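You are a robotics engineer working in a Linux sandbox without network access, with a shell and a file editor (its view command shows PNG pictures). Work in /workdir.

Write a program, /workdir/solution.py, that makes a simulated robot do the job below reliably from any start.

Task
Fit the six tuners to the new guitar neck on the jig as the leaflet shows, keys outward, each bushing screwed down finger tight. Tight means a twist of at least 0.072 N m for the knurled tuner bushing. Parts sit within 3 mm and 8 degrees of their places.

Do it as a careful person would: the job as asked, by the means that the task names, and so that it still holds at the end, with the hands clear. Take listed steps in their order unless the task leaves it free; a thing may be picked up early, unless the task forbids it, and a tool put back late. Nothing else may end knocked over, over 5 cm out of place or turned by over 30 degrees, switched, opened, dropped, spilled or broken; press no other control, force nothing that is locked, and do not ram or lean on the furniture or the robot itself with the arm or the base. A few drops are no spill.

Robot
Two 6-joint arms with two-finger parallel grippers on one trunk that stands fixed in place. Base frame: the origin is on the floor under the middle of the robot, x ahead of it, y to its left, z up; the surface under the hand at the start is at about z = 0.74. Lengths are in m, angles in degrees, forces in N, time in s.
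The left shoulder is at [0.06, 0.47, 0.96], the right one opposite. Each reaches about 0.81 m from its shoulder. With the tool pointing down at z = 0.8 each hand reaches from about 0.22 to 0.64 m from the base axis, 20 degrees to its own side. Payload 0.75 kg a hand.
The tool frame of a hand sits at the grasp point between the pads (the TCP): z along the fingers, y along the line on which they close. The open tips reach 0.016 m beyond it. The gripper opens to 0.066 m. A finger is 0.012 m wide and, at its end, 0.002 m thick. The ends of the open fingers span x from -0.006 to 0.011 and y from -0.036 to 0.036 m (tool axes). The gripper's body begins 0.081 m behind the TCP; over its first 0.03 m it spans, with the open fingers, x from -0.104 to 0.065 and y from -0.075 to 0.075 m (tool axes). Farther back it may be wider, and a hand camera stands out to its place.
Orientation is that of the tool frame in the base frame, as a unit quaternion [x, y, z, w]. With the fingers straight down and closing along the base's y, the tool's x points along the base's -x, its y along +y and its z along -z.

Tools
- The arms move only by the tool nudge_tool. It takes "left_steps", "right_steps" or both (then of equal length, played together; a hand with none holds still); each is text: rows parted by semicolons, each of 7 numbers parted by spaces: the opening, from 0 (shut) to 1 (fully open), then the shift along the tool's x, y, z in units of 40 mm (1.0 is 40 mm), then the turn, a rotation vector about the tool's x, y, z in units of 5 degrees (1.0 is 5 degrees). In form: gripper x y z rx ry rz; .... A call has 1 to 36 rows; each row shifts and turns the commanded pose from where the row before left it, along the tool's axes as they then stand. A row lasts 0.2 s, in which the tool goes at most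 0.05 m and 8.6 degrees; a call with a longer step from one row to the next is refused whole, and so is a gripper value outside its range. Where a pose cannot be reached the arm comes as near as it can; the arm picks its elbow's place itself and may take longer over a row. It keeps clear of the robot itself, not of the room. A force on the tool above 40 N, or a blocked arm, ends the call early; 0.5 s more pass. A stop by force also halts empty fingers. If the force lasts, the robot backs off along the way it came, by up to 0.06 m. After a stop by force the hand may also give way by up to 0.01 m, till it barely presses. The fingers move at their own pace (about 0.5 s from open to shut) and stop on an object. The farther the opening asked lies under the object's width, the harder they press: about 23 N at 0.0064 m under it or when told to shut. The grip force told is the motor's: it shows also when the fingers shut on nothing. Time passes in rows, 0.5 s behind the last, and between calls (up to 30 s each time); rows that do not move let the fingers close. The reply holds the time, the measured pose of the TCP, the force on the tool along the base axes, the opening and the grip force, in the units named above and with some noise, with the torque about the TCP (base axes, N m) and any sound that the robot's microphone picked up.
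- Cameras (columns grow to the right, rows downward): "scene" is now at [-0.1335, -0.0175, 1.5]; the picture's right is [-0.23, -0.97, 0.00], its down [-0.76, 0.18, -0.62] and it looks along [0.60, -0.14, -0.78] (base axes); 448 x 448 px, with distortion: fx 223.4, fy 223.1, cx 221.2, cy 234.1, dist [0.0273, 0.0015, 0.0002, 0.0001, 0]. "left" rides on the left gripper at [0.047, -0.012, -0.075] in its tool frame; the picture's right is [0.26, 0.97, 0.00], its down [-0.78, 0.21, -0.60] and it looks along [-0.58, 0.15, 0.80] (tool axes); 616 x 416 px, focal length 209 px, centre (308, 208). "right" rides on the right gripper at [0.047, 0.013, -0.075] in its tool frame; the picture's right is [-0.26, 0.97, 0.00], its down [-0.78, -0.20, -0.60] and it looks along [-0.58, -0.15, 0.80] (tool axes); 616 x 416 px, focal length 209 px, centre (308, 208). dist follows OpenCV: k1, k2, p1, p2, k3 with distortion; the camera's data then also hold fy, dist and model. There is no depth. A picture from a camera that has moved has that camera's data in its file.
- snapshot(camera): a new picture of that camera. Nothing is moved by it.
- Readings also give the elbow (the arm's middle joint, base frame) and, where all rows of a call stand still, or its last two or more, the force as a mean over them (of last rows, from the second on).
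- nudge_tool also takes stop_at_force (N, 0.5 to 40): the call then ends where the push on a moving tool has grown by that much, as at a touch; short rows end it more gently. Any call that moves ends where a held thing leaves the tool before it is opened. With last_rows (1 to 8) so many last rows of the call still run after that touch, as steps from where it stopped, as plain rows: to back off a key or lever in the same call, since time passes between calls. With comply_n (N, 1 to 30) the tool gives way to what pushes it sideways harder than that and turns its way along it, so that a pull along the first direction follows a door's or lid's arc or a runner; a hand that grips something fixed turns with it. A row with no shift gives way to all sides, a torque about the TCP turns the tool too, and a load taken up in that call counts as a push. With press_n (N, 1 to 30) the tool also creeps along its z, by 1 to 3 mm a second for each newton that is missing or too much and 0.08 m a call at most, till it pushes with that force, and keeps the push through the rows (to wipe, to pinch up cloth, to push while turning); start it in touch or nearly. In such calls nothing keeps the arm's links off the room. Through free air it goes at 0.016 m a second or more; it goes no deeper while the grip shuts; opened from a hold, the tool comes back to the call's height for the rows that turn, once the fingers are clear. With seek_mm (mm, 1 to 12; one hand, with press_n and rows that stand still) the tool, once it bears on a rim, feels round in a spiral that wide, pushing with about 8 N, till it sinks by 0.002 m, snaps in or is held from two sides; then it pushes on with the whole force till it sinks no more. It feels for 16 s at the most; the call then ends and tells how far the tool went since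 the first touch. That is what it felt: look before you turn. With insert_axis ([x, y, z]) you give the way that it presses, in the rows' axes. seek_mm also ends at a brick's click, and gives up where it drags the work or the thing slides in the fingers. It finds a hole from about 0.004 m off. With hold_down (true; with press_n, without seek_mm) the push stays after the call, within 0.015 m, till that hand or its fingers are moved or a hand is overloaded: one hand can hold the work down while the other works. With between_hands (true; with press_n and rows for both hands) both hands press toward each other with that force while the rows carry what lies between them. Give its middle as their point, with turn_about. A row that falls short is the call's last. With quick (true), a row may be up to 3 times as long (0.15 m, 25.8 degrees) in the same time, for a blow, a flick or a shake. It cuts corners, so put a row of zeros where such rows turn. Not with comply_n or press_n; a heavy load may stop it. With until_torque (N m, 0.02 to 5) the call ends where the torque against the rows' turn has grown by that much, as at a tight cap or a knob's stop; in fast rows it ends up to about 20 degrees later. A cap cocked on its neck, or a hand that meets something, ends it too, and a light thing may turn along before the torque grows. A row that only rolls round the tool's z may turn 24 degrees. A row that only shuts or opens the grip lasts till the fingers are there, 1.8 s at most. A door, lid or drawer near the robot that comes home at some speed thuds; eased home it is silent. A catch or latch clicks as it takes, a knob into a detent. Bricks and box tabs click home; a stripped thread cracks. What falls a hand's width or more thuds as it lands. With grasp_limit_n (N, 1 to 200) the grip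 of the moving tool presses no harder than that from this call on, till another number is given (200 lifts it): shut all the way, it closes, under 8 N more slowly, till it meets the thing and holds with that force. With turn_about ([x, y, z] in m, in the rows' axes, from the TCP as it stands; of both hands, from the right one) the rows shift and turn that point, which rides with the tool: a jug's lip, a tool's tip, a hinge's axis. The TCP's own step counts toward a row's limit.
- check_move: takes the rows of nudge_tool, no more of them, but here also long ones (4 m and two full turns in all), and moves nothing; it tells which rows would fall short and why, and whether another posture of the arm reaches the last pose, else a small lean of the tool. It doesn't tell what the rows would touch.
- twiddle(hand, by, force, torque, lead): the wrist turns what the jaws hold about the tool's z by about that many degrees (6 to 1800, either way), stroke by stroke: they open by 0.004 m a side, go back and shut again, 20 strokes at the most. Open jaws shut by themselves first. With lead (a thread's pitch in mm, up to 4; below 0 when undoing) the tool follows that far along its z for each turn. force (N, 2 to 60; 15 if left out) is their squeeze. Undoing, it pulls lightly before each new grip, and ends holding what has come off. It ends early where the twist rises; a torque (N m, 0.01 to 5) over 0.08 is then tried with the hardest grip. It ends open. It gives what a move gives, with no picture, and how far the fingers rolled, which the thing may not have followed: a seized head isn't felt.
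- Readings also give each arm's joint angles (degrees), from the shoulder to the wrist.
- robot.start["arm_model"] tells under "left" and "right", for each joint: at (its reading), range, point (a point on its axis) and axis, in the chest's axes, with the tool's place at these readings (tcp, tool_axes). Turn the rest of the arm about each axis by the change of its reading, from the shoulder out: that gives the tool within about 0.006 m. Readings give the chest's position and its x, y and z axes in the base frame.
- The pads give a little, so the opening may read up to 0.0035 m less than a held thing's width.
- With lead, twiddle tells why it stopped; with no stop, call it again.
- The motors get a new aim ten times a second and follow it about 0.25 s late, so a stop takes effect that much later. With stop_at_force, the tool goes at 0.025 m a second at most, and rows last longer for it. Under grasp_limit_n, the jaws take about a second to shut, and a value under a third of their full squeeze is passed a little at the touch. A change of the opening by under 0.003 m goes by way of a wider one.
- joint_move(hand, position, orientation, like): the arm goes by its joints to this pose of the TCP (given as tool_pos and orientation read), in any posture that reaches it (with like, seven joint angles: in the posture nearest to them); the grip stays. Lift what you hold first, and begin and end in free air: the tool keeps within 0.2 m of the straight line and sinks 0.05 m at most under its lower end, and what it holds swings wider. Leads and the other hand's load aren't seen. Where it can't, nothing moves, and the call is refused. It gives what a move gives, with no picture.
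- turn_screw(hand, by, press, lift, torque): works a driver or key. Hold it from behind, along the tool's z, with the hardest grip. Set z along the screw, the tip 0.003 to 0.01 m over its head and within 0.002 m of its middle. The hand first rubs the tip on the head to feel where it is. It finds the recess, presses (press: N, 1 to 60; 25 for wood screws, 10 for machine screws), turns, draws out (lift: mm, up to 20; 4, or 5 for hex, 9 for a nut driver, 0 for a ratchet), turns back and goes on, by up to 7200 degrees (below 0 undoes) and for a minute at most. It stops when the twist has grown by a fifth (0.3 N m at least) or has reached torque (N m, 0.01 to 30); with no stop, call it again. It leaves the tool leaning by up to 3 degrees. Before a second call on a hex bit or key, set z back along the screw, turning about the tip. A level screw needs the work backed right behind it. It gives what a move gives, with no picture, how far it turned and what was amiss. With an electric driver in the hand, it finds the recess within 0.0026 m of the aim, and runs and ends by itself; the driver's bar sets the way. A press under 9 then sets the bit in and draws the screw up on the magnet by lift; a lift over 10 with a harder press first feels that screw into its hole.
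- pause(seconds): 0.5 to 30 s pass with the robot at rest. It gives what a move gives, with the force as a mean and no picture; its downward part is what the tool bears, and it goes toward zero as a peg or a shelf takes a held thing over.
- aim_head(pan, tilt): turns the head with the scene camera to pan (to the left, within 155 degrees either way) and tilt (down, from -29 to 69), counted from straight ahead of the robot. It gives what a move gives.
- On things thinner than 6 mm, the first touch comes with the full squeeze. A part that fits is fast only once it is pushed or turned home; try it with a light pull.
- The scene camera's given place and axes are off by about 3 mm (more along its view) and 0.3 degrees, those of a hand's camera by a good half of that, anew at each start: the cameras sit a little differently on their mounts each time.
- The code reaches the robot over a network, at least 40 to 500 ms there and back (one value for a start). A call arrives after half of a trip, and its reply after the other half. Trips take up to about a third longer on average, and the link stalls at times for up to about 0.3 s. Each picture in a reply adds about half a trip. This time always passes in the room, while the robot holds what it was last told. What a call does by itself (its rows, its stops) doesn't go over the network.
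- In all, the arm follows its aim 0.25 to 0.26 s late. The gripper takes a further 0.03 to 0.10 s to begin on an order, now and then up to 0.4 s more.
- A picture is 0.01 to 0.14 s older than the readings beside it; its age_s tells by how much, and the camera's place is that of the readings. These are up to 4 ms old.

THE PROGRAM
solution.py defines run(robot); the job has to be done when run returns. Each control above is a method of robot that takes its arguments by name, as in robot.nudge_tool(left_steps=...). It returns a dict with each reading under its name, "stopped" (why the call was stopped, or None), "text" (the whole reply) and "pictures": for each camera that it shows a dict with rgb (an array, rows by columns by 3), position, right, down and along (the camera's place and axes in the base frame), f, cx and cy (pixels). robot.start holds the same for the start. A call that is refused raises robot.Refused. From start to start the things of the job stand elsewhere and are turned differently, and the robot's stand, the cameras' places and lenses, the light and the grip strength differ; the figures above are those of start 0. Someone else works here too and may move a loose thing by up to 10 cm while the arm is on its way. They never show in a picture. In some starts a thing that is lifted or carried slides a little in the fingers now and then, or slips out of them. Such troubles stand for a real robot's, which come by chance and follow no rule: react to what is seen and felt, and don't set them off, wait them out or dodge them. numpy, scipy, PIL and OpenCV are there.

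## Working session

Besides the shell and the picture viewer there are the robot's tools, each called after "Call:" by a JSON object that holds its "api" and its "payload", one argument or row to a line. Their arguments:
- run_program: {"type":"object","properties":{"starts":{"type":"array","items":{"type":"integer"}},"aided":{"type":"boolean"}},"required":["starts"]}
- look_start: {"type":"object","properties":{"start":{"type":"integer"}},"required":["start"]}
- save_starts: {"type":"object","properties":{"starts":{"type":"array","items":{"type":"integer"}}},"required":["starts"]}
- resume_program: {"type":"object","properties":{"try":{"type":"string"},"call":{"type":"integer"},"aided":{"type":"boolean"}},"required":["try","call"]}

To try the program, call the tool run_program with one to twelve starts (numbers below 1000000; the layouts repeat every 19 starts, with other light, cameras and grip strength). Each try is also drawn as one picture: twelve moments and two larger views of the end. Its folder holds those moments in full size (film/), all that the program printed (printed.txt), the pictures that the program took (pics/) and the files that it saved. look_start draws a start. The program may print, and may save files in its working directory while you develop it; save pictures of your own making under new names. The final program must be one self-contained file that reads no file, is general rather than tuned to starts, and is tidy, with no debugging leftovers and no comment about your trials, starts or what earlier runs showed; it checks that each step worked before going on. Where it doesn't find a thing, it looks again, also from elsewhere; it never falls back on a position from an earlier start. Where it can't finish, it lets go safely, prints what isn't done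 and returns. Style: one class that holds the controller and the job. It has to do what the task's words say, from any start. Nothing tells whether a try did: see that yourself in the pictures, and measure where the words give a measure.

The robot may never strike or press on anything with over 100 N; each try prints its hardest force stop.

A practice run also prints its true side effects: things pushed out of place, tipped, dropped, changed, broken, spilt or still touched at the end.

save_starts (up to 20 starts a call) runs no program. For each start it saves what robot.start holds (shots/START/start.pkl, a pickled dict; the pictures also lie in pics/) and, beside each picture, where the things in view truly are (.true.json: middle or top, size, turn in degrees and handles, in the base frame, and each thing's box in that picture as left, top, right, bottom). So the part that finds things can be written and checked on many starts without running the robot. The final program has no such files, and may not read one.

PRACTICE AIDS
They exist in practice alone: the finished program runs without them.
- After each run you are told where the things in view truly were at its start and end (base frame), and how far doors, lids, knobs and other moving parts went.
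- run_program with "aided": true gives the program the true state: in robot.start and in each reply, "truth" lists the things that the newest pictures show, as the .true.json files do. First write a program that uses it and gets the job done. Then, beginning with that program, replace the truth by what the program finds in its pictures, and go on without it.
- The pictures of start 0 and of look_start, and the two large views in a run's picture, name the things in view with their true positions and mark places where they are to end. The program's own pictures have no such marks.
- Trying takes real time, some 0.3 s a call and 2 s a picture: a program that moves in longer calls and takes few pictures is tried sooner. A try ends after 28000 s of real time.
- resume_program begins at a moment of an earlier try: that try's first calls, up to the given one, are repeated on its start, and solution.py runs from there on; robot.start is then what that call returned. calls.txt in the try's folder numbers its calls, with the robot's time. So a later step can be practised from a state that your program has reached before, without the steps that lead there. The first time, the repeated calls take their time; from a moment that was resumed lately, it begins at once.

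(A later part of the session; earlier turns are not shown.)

```bash
cd /workdir; cat src/h_job.py
```

```text
    # ------------------------------------------------------------ searching

    def get_bearings(self):
        """Finds the jig, the board and the neck, and calibrates both arms on them."""
        if not self.parts:
            self.state, self.spread = np.zeros(len(FIRST_SPREAD)), FIRST_SPREAD.copy()
        view, sightings = self.overview(), Counter()
        for name, place in USUAL_PLACES.items():
            self.seek_landmark(view, name, frame(origin=place), (0.07, 0.11), 7 * DEG)
        self.forget(self.pose("board")[:3, 3])
        for hand, name, spot, reach, heading in FIRST_LOOKS:
            self.stand = self.pose("neck")
            target = carry(self.pose(name), np.r_[spot, 10] * MM)
            view = self.look_at(target, reach, hands=[hand], heading=heading * DEG)
            sightings.update(name for name, fit in view.agreement.items() if fit > 0.55)
        for name in LANDMARKS:
            if sightings[name] < 3:
                raise Mishap(f"the {name} is not found")
        self.oriented = True
        self.find_parts("tuner", "bushing")

    def forget(self, near):
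        """Begins the search anew, from a place outward."""
        odd, seen = np.zeros((2,) + SEARCH_GRID.shape[:2])
        self.search = Record(odd=odd, seen=seen, near=near, leads=[], spots=[], again=self.search is not None)

    def ground(self):
        """A grid of points just over the surfaces on which parts may lie."""
        points = carry(self.pose("jig"), SEARCH_GRID)
        points[..., 2] = self.terrain(parts=False)[cells(points)] + 7 * MM
        return points

    def scan(self, view):
        """Adds what stands out in a view to the search, leaving out the things that are known."""
        known, neck, points = view.hidden.copy(), 0 * view.hidden, self.ground()
        for body, pose in self.things(self.parts):
            small = [item for item in body.blocks + body.patches if np.ptp(item.corners, axis=0).max() < 38 * MM]
            paint(known, view, small, pose, 1, grow=2)
        paint(neck, view, SHAPES["neck"].blocks, self.pose("neck"), 1)
        odd, seen = oddness(view, points, known)
        seen *= shows(view, project(view, points), neck) | (points[..., 2] > TABLE + 45 * MM)
        self.search.odd += odd * seen
        self.search.seen += seen

    def follow_lead(self):
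        """Inspects the place that stands out most, or else looks where it has not; tells whether either is left."""
        search, points = self.search, self.ground()
        known = [core for part in self.parts for core in cores(part.kind, self.place_of(part))]
        likely = np.interp(points[..., 2] - TABLE, [0.03, 0.045, 0.065, 0.066], [1, 0.5, 0.5, 0])
        scores = cv2.GaussianBlur(search.odd / (search.seen + 5) * likely, (0, 0), 3)
        scores *= clear_of(points, known + search.leads, 15 * MM)
        blind = points[(cv2.blur(search.seen, (15, 15)) < 5) & (likely > 0) & clear_of(points, search.spots, 40 * MM)]
        if scores.max() > (0.24 if len(blind) else 0.12):
            search.leads.append(points.reshape(-1, 3)[scores.argmax()])
            self.inspect(search.leads[-1])
        elif len(blind):
            search.spots.append(blind[distance(blind, search.near).argmin()])
            self.look_at(search.spots[-1], 0.24, self.generator.normal(size=3) * 0.2 - UP)
        else:
            return False
        return True

    def inspect(self, point):
        """Looks at a place closely from two sides, and notes the part that lies there."""
        sights = self.generator.normal(size=(2, 3)) * 0.2 * self.search.again - UP
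        view = self.look_at(point, 0.13, sights[0])
        outward = unit((point - SHOULDER[view.camera]) * (1, 1, 0))
        views = [view, self.look_at(point, 0.13, outward + sights[1], [view.camera])]
        for view in views:
            self.screen(view, point)
        pose, fit, kind = max(((*self.recognise(views, kind, point), kind) for kind in SURE_FIT), key=SECOND)
        if fit > SURE_FIT[kind] and self.vacant(kind, pose):
            seat = self.seat_at(kind, pose)
            self.parts.append(Record(kind=kind, pose=pose, seat=seat, to_go=THREAD_TURN, tight=False))

    def vacant(self, kind, pose):
        """Whether a part at this pose would keep out of those that are known, but for a bushing on its post."""
        others = [cores(part.kind, self.place_of(part)) for part in self.parts
                  if part.kind == kind or self.bare(part) != "post"]
        return all(distance(cores(kind, pose)[:, None], other).min() > 9 * MM for other in others)

    def seat_at(self, kind, pose):
        """The seat, if any, in which a part sits when it has this pose."""
        for seat in range(len(POCKETS)):
            place = self.seat_pose(kind, seat)
            step = step_to(place if kind == "tuner" else spun_like(place, pose), pose)
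            if np.hypot(*step[:2]) < 3 * MM and step[2] < SEAT_SLACK[kind] and np.linalg.norm(step[3:]) < 8 * DEG:
                return seat
        return None

    def find_parts(self, *kinds):
        """Searches till six parts of these kinds are known, going over the table twice at most."""
        rounds = 0
        while rounds < 2 and any(sum(part.kind == kind for part in self.parts) < len(POCKETS) for kind in kinds):
            self.persevere()
            try:
                if not self.follow_lead():
                    self.forget(self.search.near)
                    rounds += 1
            except Mishap as mishap:
                self.complain(mishap)

    def lose(self, part):
        """Gives up what is known of a part and looks again where it was."""
        place = carry(self.place_of(part), MIDDLE[part.kind])
        self.parts = [other for other in self.parts if other is not part]
        for arm in self.arms.values():
            arm.held = None if arm.held is part else arm.held
        self.forget(place)

    # ------------------------------------------------------------ handling the small parts

    def hover(self, hand, tool):
        """A pose back from a grasp, from which the camera sees the part between the open fingers."""
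        tools = shifted(backed(tool), np.arange(0, 0.1, 0.005)[:, None] * UP)
        costs = self.tightness(hand, shifted(tools, -5 * MM * UP), FULL_OPENING, self.terrain())
        return tools[np.isfinite(costs).argmax()]

    def sight(self, hand, part):
        """Measures a loose part anew from where the hand is, and tells how far that has moved it."""
        view, before = self.look(hand), part.pose
        self.screen(view, before[:3, 3], part)
        pose, fit = self.rest_part([view], part.kind, before, self.terrain(parts=False))
        if fit < SURE_FIT[part.kind] - 0.04:
            self.lose(part)
            raise Mishap(f"a {part.kind} is not where it was")
        part.pose = spun_like(pose, before) if part.kind == "bushing" else pose
        return distance(*(carry(pose, SHAPES[part.kind].corners) for pose in (before, part.pose))).max()

    def approach(self, hand, part, grasp):
        """Goes to just before a grasp and tells how far from its expected place the part shows there."""
        self.travel(hand, self.hover(hand, part.pose @ grasp), FULL_OPENING)
        return self.sight(hand, part)

    def seize(self, hand, part, grasp, opening):
        """Comes down round a part and shuts the fingers."""
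        tool = part.pose @ grasp
        self.grip(hand, opening)
        if self.settle(hand, shifted(tool, 9 * MM * upward(tool)), 0.9 * MM) > 5 * MM:
            raise Mishap(f"the fingers do not get round a {part.kind}")
        self.sink(hand, (self.tool(hand) - tool)[:3, 3] @ upward(tool) - 1.2 * MM)
        self.grip(hand, 0, grasp_limit_n=200)
        part.grip, self.arms[hand].held = inverse(self.tool(hand)) @ part.pose, part

    def pick(self, part, leg, goal):
        """Takes a part from where it lies, and tells with which hand."""
        for _ in range(3):
            if self.approach(leg.hand, part, leg.grasp) < 4 * MM:
                break
            leg = self.route(part, goal)
        else:
            self.approach(leg.hand, part, leg.grasp)
        hand, width = leg.hand, PINCH_WIDTH[part.kind]
        self.seize(hand, part, leg.grasp, width + GRIP_MARGIN)
        if abs(self.reply[hand + "_width"] - width) > 3 * MM:
            self.release(hand)
            self.lose(part)
            raise Mishap(f"the fingers missed a {part.kind}")
        self.rise(hand, 22 * MM)
        self.check_grip(hand, 2)
        return hand

    def dislodge(self, part):
        """Moves a part from where no good grasp gets at it to a clear place."""
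        try:
            hand, grasp = self.any_grasp(part)
        except Mishap:
            self.lose(part)
            raise
        self.approach(hand, part, grasp)
        self.seize(hand, part, grasp, BULK_OPENING[part.kind])
        self.put_aside(hand)

    def check_grip(self, hand, doubt):
        """Makes sure by touch and by sight that a part is held, measures how, and gives the view."""
        self.check_hold(hand)
        view = self.look(hand)
        if all(self.measure_grip(hand, view, doubt * factor) < PART_FIT for factor in (1, 2.5, 4)):
            raise Mishap(f"the {self.arms[hand].held.kind} does not sit in the fingers as it should")
        return view

    def release(self, hand):
        part, opening = self.arms[hand].held, self.reply[hand + "_width"] + GRIP_MARGIN
        part.pose, self.arms[hand].held = self.place_of(part), None
        self.grip(hand, opening)
        self.rise(hand, 30 * MM)

    def lower(self, hand, floor):
        """Sets down what a hand holds, from just over a floor, and lets go."""
        part, tool = self.arms[hand].held, self.tool(hand)
        gap = min(clearance(part.kind, self.place_of(part), floor), self.lowest(hand, tool) - floor[cells(tool[:3, 3])])
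        self.arrive(hand, shifted(tool, (4 * MM - gap) * UP))
        self.sink(hand, self.tool(hand)[2, 3] - tool[2, 3] + gap + 1 * MM)
        self.release(hand)

    def set_down(self, hand, leg):
        """Leaves a part at a stop on its way, to take it again in another grasp."""
        part = self.arms[hand].held
        self.travel(hand, shifted(leg.tool, 15 * MM * UP))
        self.check_hold(hand)
        self.measure_grip(hand, self.look(hand), 1.5)
        self.lower(hand, self.terrain(part))
        miss = carry(part.pose, MIDDLE[part.kind]) - carry(leg.rest, MIDDLE[part.kind])
        part.pose = shifted(leg.rest, miss * (1, 1, 0))

    def put_aside(self, hand):
        """Frees a hand after a mishap: what it still holds is set down in a clear place."""
        part = self.arms[hand].held
        if self.holds(hand):
            floor, tool = self.terrain(part), self.tool(hand)
            spots = self.clear_spots(part.kind, floor)
            height = tool[2, 3] - self.lowest(hand, tool) + 20 * MM
            tools = np.array([frame(about(2, angle * DEG) @ tool[:3, :3], spot + height * UP)
                              for spot in spots for angle in range(-90, 91, 30)])
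            self.travel(hand, tools[self.strain(hand, tools).argmin()])
            self.lower(hand, floor)
        self.lose(part)

    def choose(self, parts, goal):
        """The part, if any, that is easiest to bring to a goal, and the first leg of its way."""
        for direct in (True, False):
            options = []
            for part in parts:
                with suppress(Mishap):
                    options.append((part, self.route(part, goal, direct=direct)))
            part, leg = min(options, key=lambda option: option[1].cost, default=(None, None))
            if leg and leg.cost < EASY_ROUTE + REGRASP:
                break
        return part, leg

    def fit_one(self, kind, seat):
        """Brings a part into a seat, setting it down on the way where the grasp or the hand has to change."""
        self.find_parts(kind)
        loose = [part for part in self.parts if part.kind == kind and part.seat is None]
        if not loose:
            raise Mishap(f"a {kind} is missing")
        goal = shifted(self.seat_pose(kind, seat), RELEASE_HEIGHT[kind] * UP)
        part, leg = self.choose(loose, goal)
        if not leg:
            self.dislodge(loose[0])
            raise Mishap(f"a {kind} lay in a cramped place")
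        for _ in range(6):
            hand = self.pick(part, leg, goal)
            leg = self.route(part, goal, hand)
            if leg.legs == 1:
                return self.insert(hand, leg.tool, seat)
            self.set_down(hand, leg)
            leg = self.route(part, goal)
        raise Mishap(f"a {kind} gets no nearer to its place")

    def offset(self, part, seat):
        return (self.place_of(part) - self.seat_pose(part.kind, seat))[:3, 3]

    def over_seat(self, part, seat, tool, shift):
        """The pose, much like a given one, of the hand that holds a part at a shift from its seat."""
        pose = self.seat_pose(part.kind, seat)
        if part.kind == "bushing":
            pose = spun_like(pose, tool @ part.grip)
        return shifted(pose, shift) @ inverse(part.grip)

    def insert(self, hand, tool, seat):
        """Puts a tuner into its pocket or a bushing on its post, and makes sure that it sits there."""
        part = self.arms[hand].held
        self.travel(hand, self.over_seat(part, seat, tool, (RIM_HEIGHT[part.kind] + 11 * MM) * UP))
        self.feel_for_seat(hand, tool, seat)
        self.release(hand)
        part.seat, part.to_go = seat, THREAD_TURN
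        self.grip(hand, FULL_OPENING)
        self.check_seat(part, self.look(hand))

    def feel_for_seat(self, hand, tool, seat):
        """Lowers a part into its seat; where it lands on the rim or beside it, tries the next likely spot."""
        part = self.arms[hand].held
        kind, rim, eye = part.kind, RIM_HEIGHT[part.kind], (tool @ self.arms[hand].mount)[:3, 3]
        spots, chances = aiming_spots(kind, carry(tool @ part.grip, PINCH_POINT[kind]) - eye)
        highest = rim
        for attempt in range(8):
            fits = self.check_grip(hand, 1).agreement
            if max(fits.get("jig", 0), fits.get("neck", 0)) < 0.35:
                self.oriented = self.neck_laid
                raise Mishap("the jig is not where it was")
            aim = spots[np.argmax(capture(kind, spots, spots) @ chances)]
            self.settle(hand, self.over_seat(part, seat, tool, aim + (rim + 3.5 * MM) * UP), AIM[kind])
            start = self.offset(part, seat)
            self.sink(hand, start[2] - rim + PLUNGE[kind])
            self.jostle(0.3 * MM)
            self.check_hold(hand)
            self.measure_grip(hand, self.look(hand), 1)
            landing = self.offset(part, seat)
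            if landing[2] < highest - ENTRY[kind] + 0.2 * MM * attempt and self.push_home(hand, seat):
                return
            highest = np.clip(landing[2] - 0.6 * MM, highest, rim + 2 * MM)
            chances *= 1 - 0.92 * capture(kind, spots, np.linspace(start, landing, 5)).max(0)
            self.rise(hand, rim + 10 * MM - min(self.offset(part, seat)[2], rim))
        raise Mishap(f"a {kind} does not go in")

    def push_home(self, hand, seat):
        """Lowers a part that seems to have entered its seat to where it can be let go; tells whether it got there."""
        part = self.arms[hand].held
        height = self.offset(part, seat)[2] - RELEASE_HEIGHT[part.kind]
        for _ in range(3):
            if height < 2 * MM:
                break
            self.sink(hand, min(height, 7 * MM))
            before, height = height, self.offset(part, seat)[2] - RELEASE_HEIGHT[part.kind]
            if before - height < 0.4 * min(before, 7 * MM):
                return before < 3.5 * MM
        return height < 3.5 * MM

    def seated(self, part, view):
        """The pose in which a view shows a fitted part, if it shows it in its seat."""
        place, name = self.seat_pose(part.kind, part.seat), self.bare(part)
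        self.screen(view, place[:3, 3], part)
        height, shifts, twists = SEAT_PLAY[name]
        pose, fit = self.match_part([view], name, shifted(place, height * MM * UP), looseness(shifts, twists))
        return pose if fit > SEAT_FIT[name] and self.seat_at(part.kind, pose) == part.seat else None

    def check_seat(self, part, view):
        """Makes sure that a part sits in its place, from a view or else from two closer ones, and gives its pose."""
        pose, point = self.seated(part, view), carry(self.place_of(part), MIDDLE[part.kind])
        for sight in (-UP, unit(point - SHOULDER[view.camera]) - UP):
            if pose is None:
                pose = self.seated(part, self.look_at(point, 0.13, sight))
        if pose is None:
            self.lose(part)
            raise Mishap(f"a {part.kind} does not sit in its place")
        return pose

    def fitted(self, kind):
        """The parts of a kind that sit in their seats, by seat."""
        return {part.seat: part for part in self.parts if part.kind == kind and part.seat is not None}

    def check_seats(self, kind, view):
        for part in self.fitted(kind).values():
            self.check_seat(part, view)

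    # ------------------------------------------------------------ the neck

    def neck_errors(self, goal):
        """How far the neck's head and heel are from where a pose puts them."""
        return carry(self.pose("neck"), NECK_ENDS) - carry(goal, NECK_ENDS)

    def watch_neck(self, doubt):
        """Measures with both cameras how the neck lies in the fingers."""
        neck, tool = self.arms["right"].held, self.tool("right")
        pose = tool @ neck.grip
        self.check_hold("right")
        for slide in (doubt, 3 * doubt + 2, 12):
            shifts, twists = (0.6, slide, slide), (0.5 * slide, 0.5, 0.2)
            self.expect("neck", pose, looseness(shifts, twists, pose[:3, :3], pose[:3, :3] @ NECK_BALANCE))
            if min(self.look(hand).agreement.get("neck", 1) for hand in HANDS[::-1]) > GOOD_FIT + 0.03:
                neck.grip = inverse(self.tool("right")) @ self.pose("neck")
                return
        raise Mishap("the neck is not seen in the fingers")

    def neck_tool(self, pose, height):
        """The pose of the hand that holds the neck at a height over a pose."""
        return shifted(pose, height * MM * UP) @ inverse(self.arms["right"].held.grip)

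    def watch_pockets(self):
        """Posts the left hand's camera beyond the pockets, and gives its view."""
        target = carry(self.pose("jig"), np.array([0, 215, 45]) * MM)
        view = self.look_at(target, 0.22, np.array([0, -1, -1.2]), ["left"])
        self.arms["left"].watching = True
        return view

    def take_neck(self):
        """Lifts the neck at its point of balance, while the left hand's camera watches."""
        if not self.arms["left"].watching:
            self.watch_pockets()
        grasps = frame(leaning(*lattice((-90, 90), np.arange(-35, 31, 5)).T * DEG), NECK_BALANCE)
        costs = sum(self.strain("right", pose @ grasps) for pose in (self.pose("neck"), self.neck_seat()))
        grasp = grasps[costs.argmin()]
        self.travel("right", shifted(self.pose("neck") @ grasp, 50 * MM * UP), FULL_OPENING)
        self.doubt("neck", sliding(1, 0.2))
        if self.look("right").agreement.get("neck", 0) < 0.55:
            self.find_neck()
            raise Mishap("the neck is not where it was")
        self.settle("right", shifted(self.pose("neck") @ grasp, 14 * MM * UP), 1 * MM)
        self.sink("right", 13 * MM)
        self.grip("right", 0, grasp_limit_n=200)
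        self.arms["right"].held = Record(kind="neck", grip=inverse(self.tool("right")) @ self.pose("neck"))
        self.neck_laid = False
        self.rise("right", 38 * MM)
        self.watch_neck(3)

    def carry_neck(self, goal):
        """Levels the neck just over the height of the posts, and carries it to above a pose."""
        def move(pose):
            self.glide("right", self.neck_tool(pose, 57))
            with suppress(Mishap):
                self.watch_neck(1.5)
            self.check_hold("right")

        for _ in range(3):
            now = self.pose("neck")
            move(frame(spun_like(self.stand, now)[:3, :3], np.r_[now[:2, 3], goal[2, 3]]))
            if self.neck_errors(goal)[:, 2].min() > 49 * MM:
                break
        move(goal)
        self.arms["right"].arrivals = 0

    def align_neck(self, height, tolerance):
        """Holds the neck at a height over its seat, with head and heel in line with it."""
        for _ in range(4):
            ends = carry(self.arms["right"].held.grip, NECK_ENDS)
            self.settle("right", self.neck_tool(self.neck_seat(), height), 0.8 * MM, ends)
            self.watch_neck(1)
            if distance(self.neck_errors(self.neck_seat())[:, :2], 0).max() < tolerance:
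                break

    def sink_neck(self, height):
        """Lowers the neck to a height over its seat, and tells how far above that its head or heel stays."""
        self.sink("right", self.neck_errors(self.neck_seat())[:, 2].mean() - height * MM)
        self.jostle(0.3 * MM)
        self.watch_neck(1)
        return self.neck_errors(self.neck_seat())[:, 2].max() - height * MM

    def let_neck_go(self):
        self.grip("right", FULL_OPENING)
        self.arms["right"].held = None
        self.rise("right", 50 * MM)

    def lay_neck(self):
        """Lays the neck over the posts, with its heel in the cradle."""
        self.check_seats("tuner", self.watch_pockets())
        self.take_neck()
        self.carry_neck(self.neck_seat())
        for _ in range(3):
            self.align_neck(39, 1.5 * MM)
            if self.sink_neck(22) < 5 * MM:
                break
        else:
            raise Mishap("the neck does not go over the posts")
        for _ in range(5):
            self.align_neck(14, 1 * MM)
            if self.sink_neck(-3) < 5 * MM or self.sink_neck(-3) < 5 * MM:
                break
        else:
            raise Mishap("the neck does not go down")
        self.let_neck_go()
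        self.check_neck()

    def check_neck(self):
        """Makes sure from both ends that the neck lies in its seat, with a post in each hole."""
        self.doubt("neck", looseness((1, 1, 1), (0.2, 0.5, 0.2)))
        view = self.look("left")
        self.arms["left"].watching = False
        self.check_seats("tuner", view)
        self.look_at(carry(self.neck_seat(), NECK_ENDS[1]), 0.18, hands=["right"])
        errors = self.neck_errors(self.neck_seat())
        if distance(errors.mean(0), 0) > 2.7 * MM or errors[:, 2].max() > 3.5 * MM:
            raise Mishap("the neck does not lie in its seat")
        self.neck_laid = True

    def find_neck(self):
        """Looks for the neck anew, first with the head's camera."""
        self.seek_landmark(self.overview(), "neck", shifted(self.stand, (0.07, 0, 0)), (0.08, 0.05), 7 * DEG)
        self.doubt("neck", looseness((8, 8, 10), (2, 6, 1)))
        for spot, reach in (((0, -0.2, 0), 0.36), ((0, -0.05, 0), 0.22), ((0, -0.4, 0), 0.22)):
            self.look_at(carry(self.pose("neck"), spot), reach)

    def return_neck(self):
        """Frees the hand: if it still holds the neck, that goes back on its stand."""
        if self.holds("right"):
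            self.jump("right", self.joints("right"))
            self.rise("right", 30 * MM)
            self.carry_neck(self.stand)
            self.settle("right", self.neck_tool(self.stand, 12), 1 * MM)
            self.sink("right", 14 * MM)
        self.let_neck_go()
        self.find_neck()

    def uncover_pockets(self):
        self.take_neck()
        self.return_neck()

    # ------------------------------------------------------------ screwing

    def stroke(self, hand, tools):
        """Takes a new hold of a bushing and turns it through tool poses; tells how far, if it kept its hold."""
        nearest = np.argmin([np.linalg.norm(step_to(self.tool(hand), tool)[3:]) for tool in tools])
        way_back = [self.readings_for(hand, tool) for tool in shifted(tools[nearest:0:-1], 7 * MM * UP)]
        self.arrive(hand, tools[0], way_back, opening=PINCH_WIDTH["bushing"] + GRIP_MARGIN)
        before = self.tool(hand)
        self.follow(hand, [self.readings_for(hand, tool) for tool in shifted(tools[1:], -1.5 * MM * UP)],
                    opening=0, grasp_limit_n=SQUEEZE)
        gripped = abs(self.reply[hand + "_width"] - PINCH_WIDTH["bushing"]) < 2.5 * MM
        return -step_to(before, self.tool(hand))[5] * gripped

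    def turn_bushing(self, hand, arc, pose, part):
        """Gives a bushing some strokes, short ones as it gets tight; tells whether the fingers kept their hold."""
        turned, free = 0, max(part.to_go, 0)
        for _ in range(7):
            lowered = shifted(pose, -THREAD_LENGTH * min(turned, free) / THREAD_TURN * UP)
            angle = self.stroke(hand, lowered @ central(arc, max(int(part.to_go / ARC_STEP), SHORT_STROKE)))
            turned, part.to_go = turned + angle, part.to_go - angle
            if angle == 0 or turned > 380 * DEG or part.to_go < -SPARE_TURN:
                break
        self.grip(hand, PINCH_WIDTH["bushing"] + GRIP_MARGIN)
        self.rise(hand, 25 * MM)
        self.jostle(0.3 * MM)
        return angle != 0

    def screw_down(self, part):
        """Turns a bushing till it is down on the neck, and on by a spare angle through which the fingers slip on it."""
        hand, arc = self.stroke_arc(part)
        self.travel(hand, shifted(self.place_of(part) @ arc[len(arc) // 2], 25 * MM * UP), FULL_OPENING)
        for slack in np.linspace(1.3, 2.1, 16) * MM:
            pose = self.check_seat(part, self.look(hand))
            height = (pose - self.place_of(part))[2, 3]
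            if height > slack:
                part.to_go = max(part.to_go, min((height - slack) / THREAD_LENGTH, 1) * THREAD_TURN)
            if part.to_go < -SPARE_TURN:
                part.tight = True
                return
            if not self.turn_bushing(hand, arc, frame(self.place_of(part)[:3, :3], pose[:3, 3]), part):
                arc = central(arc, SHORT_STROKE)
        raise Mishap("a bushing does not go down")

    # ------------------------------------------------------------ the job

    def inspect_work(self):
        """Takes a last look at the neck and the bushings."""
        self.check_seats("bushing", self.look_at(carry(self.pose("neck"), (0, -0.04, 0.02)), 0.15))
        self.inspected = True

    def free_seat(self, kind):
        return min(set(range(len(POCKETS))) - set(self.fitted(kind)), default=None)

    def free_hands(self):
        """Puts down what the hands hold after a mishap."""
        for hand, arm in self.arms.items():
            if arm.held and arm.held.kind == "neck":
                self.return_neck()
            elif arm.held:
                self.put_aside(hand)

    def next_step(self):
        """The first thing that is still to do, in the order of the leaflet."""
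        if any(arm.held for arm in self.arms.values()):
            return self.free_hands
        if not self.oriented:
            return self.get_bearings
        if not self.neck_laid:
            if self.pockets_covered():
                return self.uncover_pockets
            if self.free_seat("tuner") is not None:
                return partial(self.fit_one, "tuner", self.free_seat("tuner"))
            return self.lay_neck
        for part in self.fitted("bushing").values():
            if not part.tight:
                return partial(self.screw_down, part)
        if self.free_seat("bushing") is not None:
            return partial(self.fit_one, "bushing", self.free_seat("bushing"))
        return None if self.inspected else self.inspect_work

    def complain(self, mishap):
        print(f"Mishap: {mishap}.")
        self.setbacks += 1
        self.patience -= 1

    def persevere(self):
        """Gives up after too many mishaps, in a row or in all, or after too long a time."""
        if self.patience < 0 or self.setbacks > 12 or self.reply["t"] > TIME_LIMIT:
            raise Defeat

    def attempt(self, step):
        try:
            step()
        except (Mishap, ArithmeticError, ValueError, cv2.error) as mishap:
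            self.complain(mishap)

    def work(self):
        """Does the job, puts down what the hands still hold, withdraws them, and tells what is not done."""
        with suppress(Defeat):
            while step := self.next_step():
                self.persevere()
                progress = self.progress()
                self.attempt(step)
                if self.progress() > progress:
                    self.setbacks = 0
        self.attempt(self.free_hands)
        for hand in HANDS:
            self.attempt(partial(self.park, hand))
        self.report()

    def progress(self):
        return sum(self.tally().values())

    def tally(self):
        return {"tuners fitted": len(self.fitted("tuner")), "necks laid": int(self.neck_laid),
                "bushings put on": len(self.fitted("bushing")),
                "bushings tight": sum(part.tight for part in self.fitted("bushing").values())}

    def report(self):
        if self.inspected:
            print("Done: the six tuners are fitted and their bushings are tight.")
        else:
            print("Not finished:", ", ".join(f"{count} {what}" for what, count in self.tally().items()))


def run(robot):
    TunerFitter(robot).work()
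```

```bash
cd /workdir; grep -il crack runs/027*/log.txt runs/027*/printed.txt runs/027*/calls.txt
```

```text
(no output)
```

```bash
cd /workdir; cat src/g_plan.py
```

```text
    # ------------------------------------------------------------ planning

    def things(self, parts):
        """The shapes and poses of the landmarks and of some parts."""
        landmarks = [(SHAPES[name], self.pose(name)) for name in LANDMARKS]
        return landmarks + [(SHAPES[part.kind], self.place_of(part)) for part in parts]

    def terrain(self, without=None, parts=True):
        """A map of the heights of all that stands on the table, a millimetre to a cell."""
        things = self.things([part for part in self.parts if parts and part is not without])
        things += [(SHAPES["stand"], self.stand), (SHAPES["leaflet"], self.pose("jig"))]
        heights = np.full(MAP_SIZE, TABLE, np.float32)
        for corners in sorted((carry(pose, item.corners) for body, pose in things for item in body.blocks),
                              key=lambda corners: corners[:, 2].max()):
            cv2.fillConvexPoly(heights, cv2.convexHull(np.stack(cells(corners)[::-1], 1)), float(corners[:, 2].max()))
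        return cv2.dilate(heights, np.ones((4, 4)))

    def rough_readings(self, hand, tools):
        errors = self.state[SLOTS[hand]]
        return backward(hand, shifted(tools, -errors[FRAME_TERMS][:3])) - errors[:6]

    def strain(self, hand, tools):
        """How awkward tool poses are for an arm; endless where it cannot take them."""
        costs = np.full(tools.shape[:-2], np.inf)
        lean = np.pi - tilt(tools)
        likely = lean < 62 * DEG
        joints = self.rough_readings(hand, tools[likely])
        room = np.minimum(leeway(joints), leeway(self.rough_readings(hand, shifted(tools[likely], 0.05 * UP))))
        awkward = (0.5 * (lean[likely] / (45 * DEG)) ** 2 + np.exp(-room / (4 * DEG))
                   + 2 * np.exp(-(joints[:, 2] - 37 * DEG) / (10 * DEG)) + 0.15 * (joints[:, 5] / np.pi * 2) ** 2
                   + 0.5 * np.maximum(tools[likely][:, 2, 0], 0) + 4 * tools[likely][:, 2, 1] ** 2)
        able = (room > 0) & (abs(tools[likely][:, 2, 1]) < 0.45)
        near = able & (tools[likely][:, 0, 3] < 0.4)
        read = forward(hand, joints[near])[0]
        able[near] = np.minimum(beam_gap(hand, read), beam_gap(hand, backed(read))) > BEAM_GAP
        costs[likely] = np.where(able, awkward, np.inf)
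        return costs

    def tightness(self, hand, tools, opening, terrain):
        """How near tool poses bring a hand to the terrain; endless where it would touch."""
        points, margins = hand_points(hand, opening)
        costs = np.zeros(len(tools))
        for first in range(0, len(tools), 200):
            places = carry(tools[first:first + 200], points)
            gaps = (places[..., 2] - terrain[cells(places)] - margins).min(1)
            costs[first:first + 200] = np.where(gaps > -0.3 * MM, 0.7 * np.exp(-abs(gaps) / (3 * MM)), np.inf)
        return costs

    def burden(self, hand, tools, opening, terrain=None):
        """The whole cost of tool poses: their strain and, given a terrain, their tightness."""
        costs = self.strain(hand, tools)
        able = np.isfinite(costs)
        if terrain is not None:
            costs[able] += self.tightness(hand, tools[able], opening, terrain)
        return costs

    def ease(self, kind, pose, grasps, terrain=None):
        """For each hand and grasp, the cost of its best turn at a part's pose, and which turn that is."""
        tools = pose @ grasps
        costs = np.array([self.burden(hand, tools, PINCH_WIDTH[kind] + GRIP_MARGIN, terrain) for hand in HANDS])
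        return costs.min(2), costs.argmin(2)

    def clear_spots(self, kind, terrain):
        """Level places with room for a part: some in reach of both arms, and some in easy reach of each."""
        uneven = cv2.morphologyEx(terrain, cv2.MORPH_GRADIENT, np.ones((3, 3))) > 0.5 * MM
        spots = carry(self.pose("jig"), lattice(np.arange(-0.23, 0.1, 0.01), np.arange(0.05, 0.7, 0.01), [0]))
        spots[:, 2] = terrain[cells(spots)]
        room = cv2.distanceTransform(np.uint8(~uneven), cv2.DIST_L2, 5)[cells(spots)] * MM
        fit = (room > STOP_ROOM[kind]) & (spots[:, 2] < TABLE + (JIG_TOP + 1) * MM)
        spots, cramp = spots[fit], 3 * np.maximum(STOP_ROOM[kind] + 20 * MM - room[fit], 0)
        reaches, chosen = np.array([distance(spots[:, :2], SHOULDER[hand][:2]) for hand in HANDS]), []
        for scores, count in ((reaches.max(0), 4), (abs(reaches[0] - 0.43), 2), (abs(reaches[1] - 0.43), 1)):
            apart = (spot for spot in spots[np.argsort(scores + cramp)] if clear_of(spot, chosen, 0.045))
            for spot in islice(apart, count):
                chosen.append(spot)
        return chosen

    def stops(self, part, terrain):
        """Where a part can be left on the way: for each stop its pose at rest, then others that drop into it."""
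        rests, now = [np.eye(3)], self.place_of(part) if part.pose is None else part.pose
        if tilt(now) > 60 * DEG:
            rests += [now[:3, :3]] + [about(1, 90 * DEG)] * (part.kind == "bushing")
        stops, spots = [], self.clear_spots(part.kind, terrain)
        for rest in rests:
            slants = [np.eye(3)]
            if tilt(now) > 60 * DEG and part.kind == "tuner" and rest[2, 2] == 1:
                slants += [about(axis, angle * DEG) for axis in (0, 1) for angle in (-20, 20)]
            if part.kind == "bushing" and abs(rest[2, 2]) < 0.01:
                slants += [about(1, angle * DEG) for angle in (-15, 15)]
            turns = np.arange(1 if part.kind == "bushing" and abs(rest[2, 2]) > 0.9 else 24) * 15 * DEG
            poses = grounded(part.kind, frame(about(2, turns)[:, None] @ rest @ np.array(slants)))
            stops += [stop for spot in spots for stop in shifted(poses, spot)]
        return stops

    def route(self, part, goal, holder=None, direct=False):
        """The first leg of the easiest way to bring a part to its goal: hand, grasp, and where to set it down."""
        kind, terrain = part.kind, self.terrain(part) - min(self.setbacks, 2) * MM
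        grasps = GRASPS[kind].poses
        extra = GRASPS[kind].costs + self.generator.uniform(0, 0.4 * min(self.setbacks, 3), len(grasps))
        if holder:
            own = frame(about(2, np.arange(grasps.shape[1]) * 15 * DEG)) @ inverse(part.grip)
            grasps, extra = np.vstack([grasps, own[None]]), np.r_[extra, -REGRASP / 2]
            first, turns = np.full((2, len(grasps)), np.inf), np.zeros((2, len(grasps)), int)
            first[HANDS.index(holder), -1], terrain = 0, terrain - 1.5 * MM
        else:
            first, turns = self.ease(kind, part.pose, grasps, terrain)

        def tables(stop, terrain=None):
            costs = np.array([self.ease(kind, pose, grasps, terrain)[0].ravel() for pose in stop])
            return np.minimum(costs[0], costs.min(0) + SLANT), costs[0]

        stops, checked, extra, first = [goal[None]], {0}, np.tile(extra, 2), first.ravel()
        unseen = np.tile(UNSEEN[kind] * np.maximum(grasps[:, 0, 2, 0] - 0.1, 0)
                         + GRAZING[kind] * np.maximum(130 * DEG - tilt(grasps[:, 0]), 0), 2)
        both = [tables(stops[0], terrain) + unseen]
        if (first + both[0][0] + extra).min() > EASY_ROUTE and not direct:
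            stops += self.stops(part, terrain)
            both += [tables(stop) for stop in stops[1:]]
        put, take = np.swapaxes(both, 0, 1)
        while True:
            remaining = np.r_[0, np.full(len(stops) - 1, np.inf)]
            for _ in range(4):
                onward = (put + remaining[:, None]).min(0) + extra
                remaining[1:] = (take[1:] + onward).min(1) + REGRASP
            if not np.isfinite((first + onward).min()):
                raise Mishap(f"there is no way to take a {kind} to its place")
            lead = np.argmin(first + onward)
            way = [np.argmin(put[:, lead] + remaining)]
            while way[-1] and len(way) < 5:
                way.append(np.argmin(put[:, np.argmin(take[way[-1]] + onward)] + remaining))
            if checked.issuperset(way):
                break
            for stop in set(way) - checked:
                put[stop], take[stop] = tables(stops[stop], terrain)
                checked.add(stop)
        (side, index), stop = divmod(lead, len(grasps)), stops[way[0]]
        eases = np.array([self.ease(kind, pose, grasps[index:index + 1], terrain) for pose in stop])
        costs, there = eases[:, :, side, 0].T
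        slant = np.argmin(costs + SLANT * (np.arange(len(stop)) > 0))
        return Record(hand=HANDS[side], grasp=grasps[index, turns[side, index]], legs=len(way), rest=stop[0],
                      tool=stop[slant] @ grasps[index, int(there[slant])], cost=(first + onward).min())

    def any_grasp(self, part):
        """A hand and a grasp that can lift a part out of a cramped place, by whatever sides are free."""
        headings, leans, aside, depth = lattice(np.arange(0, 360, 10), np.arange(-40, 57, 6), (-3, 0, 3), (0, 2, 4)).T
        tools = frame(leaning(headings * DEG, leans * DEG), carry(part.pose, BULK_POINT[part.kind])) @ pad(aside, depth)
        terrain, choices = self.terrain() - 1.5 * MM, []
        for hand in HANDS:
            costs = self.burden(hand, tools, BULK_OPENING[part.kind], terrain)
            costs += self.generator.uniform(0, 0.8, len(tools)) + 0.1 * abs(aside) - 0.4 * depth
            choices.append((costs.min(), hand, inverse(part.pose) @ tools[costs.argmin()]))
        return cheapest(choices, f"a {part.kind} is out of reach")

    def stroke_arc(self, part):
        """The hand and the tool poses, in a bushing's seat, of the easiest clockwise stroke on it."""
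        terrain, seat, choices = self.terrain(part), self.seat_pose("bushing", part.seat), []
        headings = np.arange(0, -540, -ARC_STEP / DEG) * DEG
        for lean in np.array([0, 12, 22, 30, 37, 43, 48, 53, -12, -22, -30, -37]) * DEG:
            aside = np.full(len(headings), np.sign(lean) * np.interp(abs(lean) / DEG, (0, 22, 48), (0, 1, 4.2)))
            depth = (2.4 - (5 - abs(aside)) * abs(np.sin(lean))) / np.cos(lean)
            arc = pinch("bushing", headings, lean, aside, depth)
            for hand in HANDS:
                costs = self.burden(hand, seat @ arc, PINCH_WIDTH["bushing"] + GRIP_MARGIN, terrain)
                for steps in (24, 20, 16, 13, 11, 9, 8, 7, 6, 5, 4, 3, 2):
                    worst = np.lib.stride_tricks.sliding_window_view(costs, steps + 1).max(1)
                    choices.append((worst.min() + 10 / steps, hand, arc[worst.argmin():][:steps + 1]))
        return cheapest(choices, "there is no room to turn a bushing")

    def vantage(self, hands, target, reach, sight, heading):
        """The hand and the tool pose from which a point is best seen from a distance, about along a sight line."""
        headings, leans, farther = lattice(FULL_CIRCLE - np.pi, np.arange(-30, 61, 10) * DEG, (1, 1.2, 1.45, 1.8)).T
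        terrain, choices = np.maximum(self.terrain(), TABLE + 50 * MM), []
        for hand in hands:
            mount = self.arms[hand].mount
            spots = carry(mount, reach * farther[:, None] * unit(np.array([0, -0.55, 1])))
            tools = frame(leaning(headings, leans), target) @ frame(origin=-spots)
            lines = unit(target - carry(tools, mount[:3, 3]))
            costs = self.strain(hand, tools) + self.arms[hand].parked
            costs += 8 * (1 - lines @ unit(sight)) + 3 * (farther - 1)
            if heading is not None:
                costs += 2 * (1 - np.cos(headings - heading))
            best = np.argsort(costs)[:400]
            costs = costs[best] + self.tightness(hand, shifted(tools[best], -10 * MM * UP), FULL_OPENING, terrain)
            choices.append((costs.min(), hand, tools[best[costs.argmin()]]))
        return cheapest(choices, "a place is out of sight")

    def look_at(self, target, reach, sight=-UP, hands=HANDS, heading=None):
        hand, tool = self.vantage(hands, target, reach, sight, heading)
        self.travel(hand, tool, FULL_OPENING)
        view = self.look(hand)
        self.scan(view)
        return view
```

```bash
cd /workdir; grep -n "COMPLAIN\|MISHAP" runs/027_start64/log.txt runs/027_start69/log.txt | cut -c1-200; sed -n 1,80p src/d_sense.py
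```

```text
runs/027_start64/log.txt:99:  92  194  261    MISHAP route there is no way to take a tuner to its place
runs/027_start64/log.txt:100:  92  194  261    MISHAP route there is no way to take a tuner to its place
runs/027_start64/log.txt:135: 112  224  300    MISHAP route there is no way to take a tuner to its place
runs/027_start64/log.txt:156: 127  247  326     MISHAP feel_for_seat the tuner does not sit in the fingers as it should
runs/027_start64/log.txt:157: 127  247  326  COMPLAIN the tuner does not sit in the fingers as it should
runs/027_start64/log.txt:186: 147  287  380    MISHAP route there is no way to take a tuner to its place
runs/027_start64/log.txt:361: 293  414  703   MISHAP lay_neck the neck does not go down
runs/027_start64/log.txt:362: 293  414  703  COMPLAIN the neck does not go down
runs/027_start64/log.txt:509: 421  528  953   MISHAP lay_neck the neck does not go down
runs/027_start64/log.txt:510: 421  528  953  COMPLAIN the neck does not go down
runs/027_start69/log.txt:617: 621 1579 1835    MISHAP route there is no way to take a tuner to its place
runs/027_start69/log.txt:622: 621 1579 1835    MISHAP route there is no way to take a tuner to its place
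runs/027_start69/log.txt:657: 646 1613 1879    MISHAP route there is no way to take a tuner to its place
runs/027_start69/log.txt:746: 718 1702 1998    MISHAP route there is no way to take a bushing to its place
runs/027_start69/log.txt:866: 858 1975 2373    MISHAP route there is no way to take a bushing to its place


# ---------------------------------------------------------------- the robot and its job

class Mishap(Exception):
    """A step that went wrong."""


class Defeat(Exception):
    """One mishap too many, or no time left."""


def cheapest(choices, complaint):
    """What follows the cost in the cheapest of some choices, if any of them can be had."""
    cost, *choice = min(choices, key=FIRST)
    if not np.isfinite(cost):
        raise Mishap(complaint)
    return choice


SLOTS = dict(left=slice(0, 52), right=slice(52, 104), jig=slice(104, 110), board=slice(110, 116), neck=slice(116, 122))
CLEAR_FIT, GOOD_FIT, PART_FIT, FINGER_FIT = 0.65, 0.42, 0.47, 0.75
SEAT_FIT = dict(tuner=0.47, post=0.38, head=0.52)
SURE_FIT = dict(tuner=0.53, bushing=0.62)
NEAR = (5, 3, 2, 2)
EASY_ROUTE, REGRASP, SLANT = 3.0, 1.5, 0.7
ARC_STEP, SHORT_STROKE = 7 * DEG, 4
SQUEEZE, FIRM_TOUCH = 24, 18
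TIME_LIMIT = 4500
USUAL_PLACES = dict(board=(0.45, 0.2, TABLE), jig=(0.55, -0.2, TABLE), neck=(0.4, 0.1, TABLE + NECK_REST * MM))

# The looks that calibrate the arms: hand, landmark, spot on it, distance and heading.
FIRST_LOOKS = (("right", "jig", (-70, 130), 0.36, 0), ("right", "jig", (0, 215), 0.2, 50),
               ("right", "neck", (0, -230), 0.26, -30), ("right", "board", (-70, -100), 0.24, 70),
               ("left", "board", (0, -60), 0.38, 0), ("left", "jig", (0, 215), 0.24, -50),
               ("left", "board", (90, -10), 0.26, 0), ("left", "board", (0, 90), 0.26, 60),
               ("left", "board", (-100, 20), 0.26, 0), ("left", "board", (-30, -90), 0.26, -70))
FIRST_SPREAD = np.diag(np.r_[ARM_SPREAD, ARM_SPREAD, [0] * 18] ** 2)


class TunerFitter:
    def __init__(self, robot):
        self.robot, self.reply = robot, robot.start
        self.generator = np.random.default_rng(0)
        self.state, self.spread = np.zeros(len(FIRST_SPREAD)), FIRST_SPREAD.copy()
        self.surfaces = {name: surface_points(SHAPES[name], self.generator) for name in LANDMARKS}
        self.origins, self.parts, self.arms, self.stand, self.search = {}, [], {}, None, None
        self.oriented = self.neck_laid = self.inspected = False
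        self.setbacks, self.patience = 0, 40
        for hand in HANDS:
            joints = read_joints(self.reply, hand)
            mount = inverse(forward(hand, joints)[0]) @ make_view(self.reply["pictures"][hand]).pose
            self.arms[hand] = Record(mount=mount, anchor=joints, aim=joints, bias=np.zeros(6), sure=False, arrivals=0,
                                     opening=FULL_OPENING, held=None, parked=False, watching=False)

    # ------------------------------------------------------------ where things truly are

    def joints(self, hand):
        return read_joints(self.reply, hand)

    def tool_at(self, hand, joints):
        """The true pose of a tool at these readings, and its step per error of the arm."""
        errors = self.state[SLOTS[hand]].copy()
        errors[LOCAL_TERMS] *= nearness(joints, self.arms[hand].anchor)
        true, step, rates = error_model(hand, joints, errors)
        return stepped(forward(hand, true)[0], step), rates

    def tool(self, hand):
        return self.tool_at(hand, self.joints(hand))[0]

    def readings_for(self, hand, tool):
        """The joint readings at which a tool truly has this pose."""
        joints = backward(hand, tool)
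        if np.isnan(joints).any():
            joints = backward(hand, shifted(tool, -0.03 * unit(tool[:3, 3] - SHOULDER[hand])))
        for _ in range(5):
            if not np.isfinite(joints).all():
                break
            joints = joints + np.linalg.solve(jacobian(hand, joints), step_to(self.tool_at(hand, joints)[0], tool))
        return joints
```

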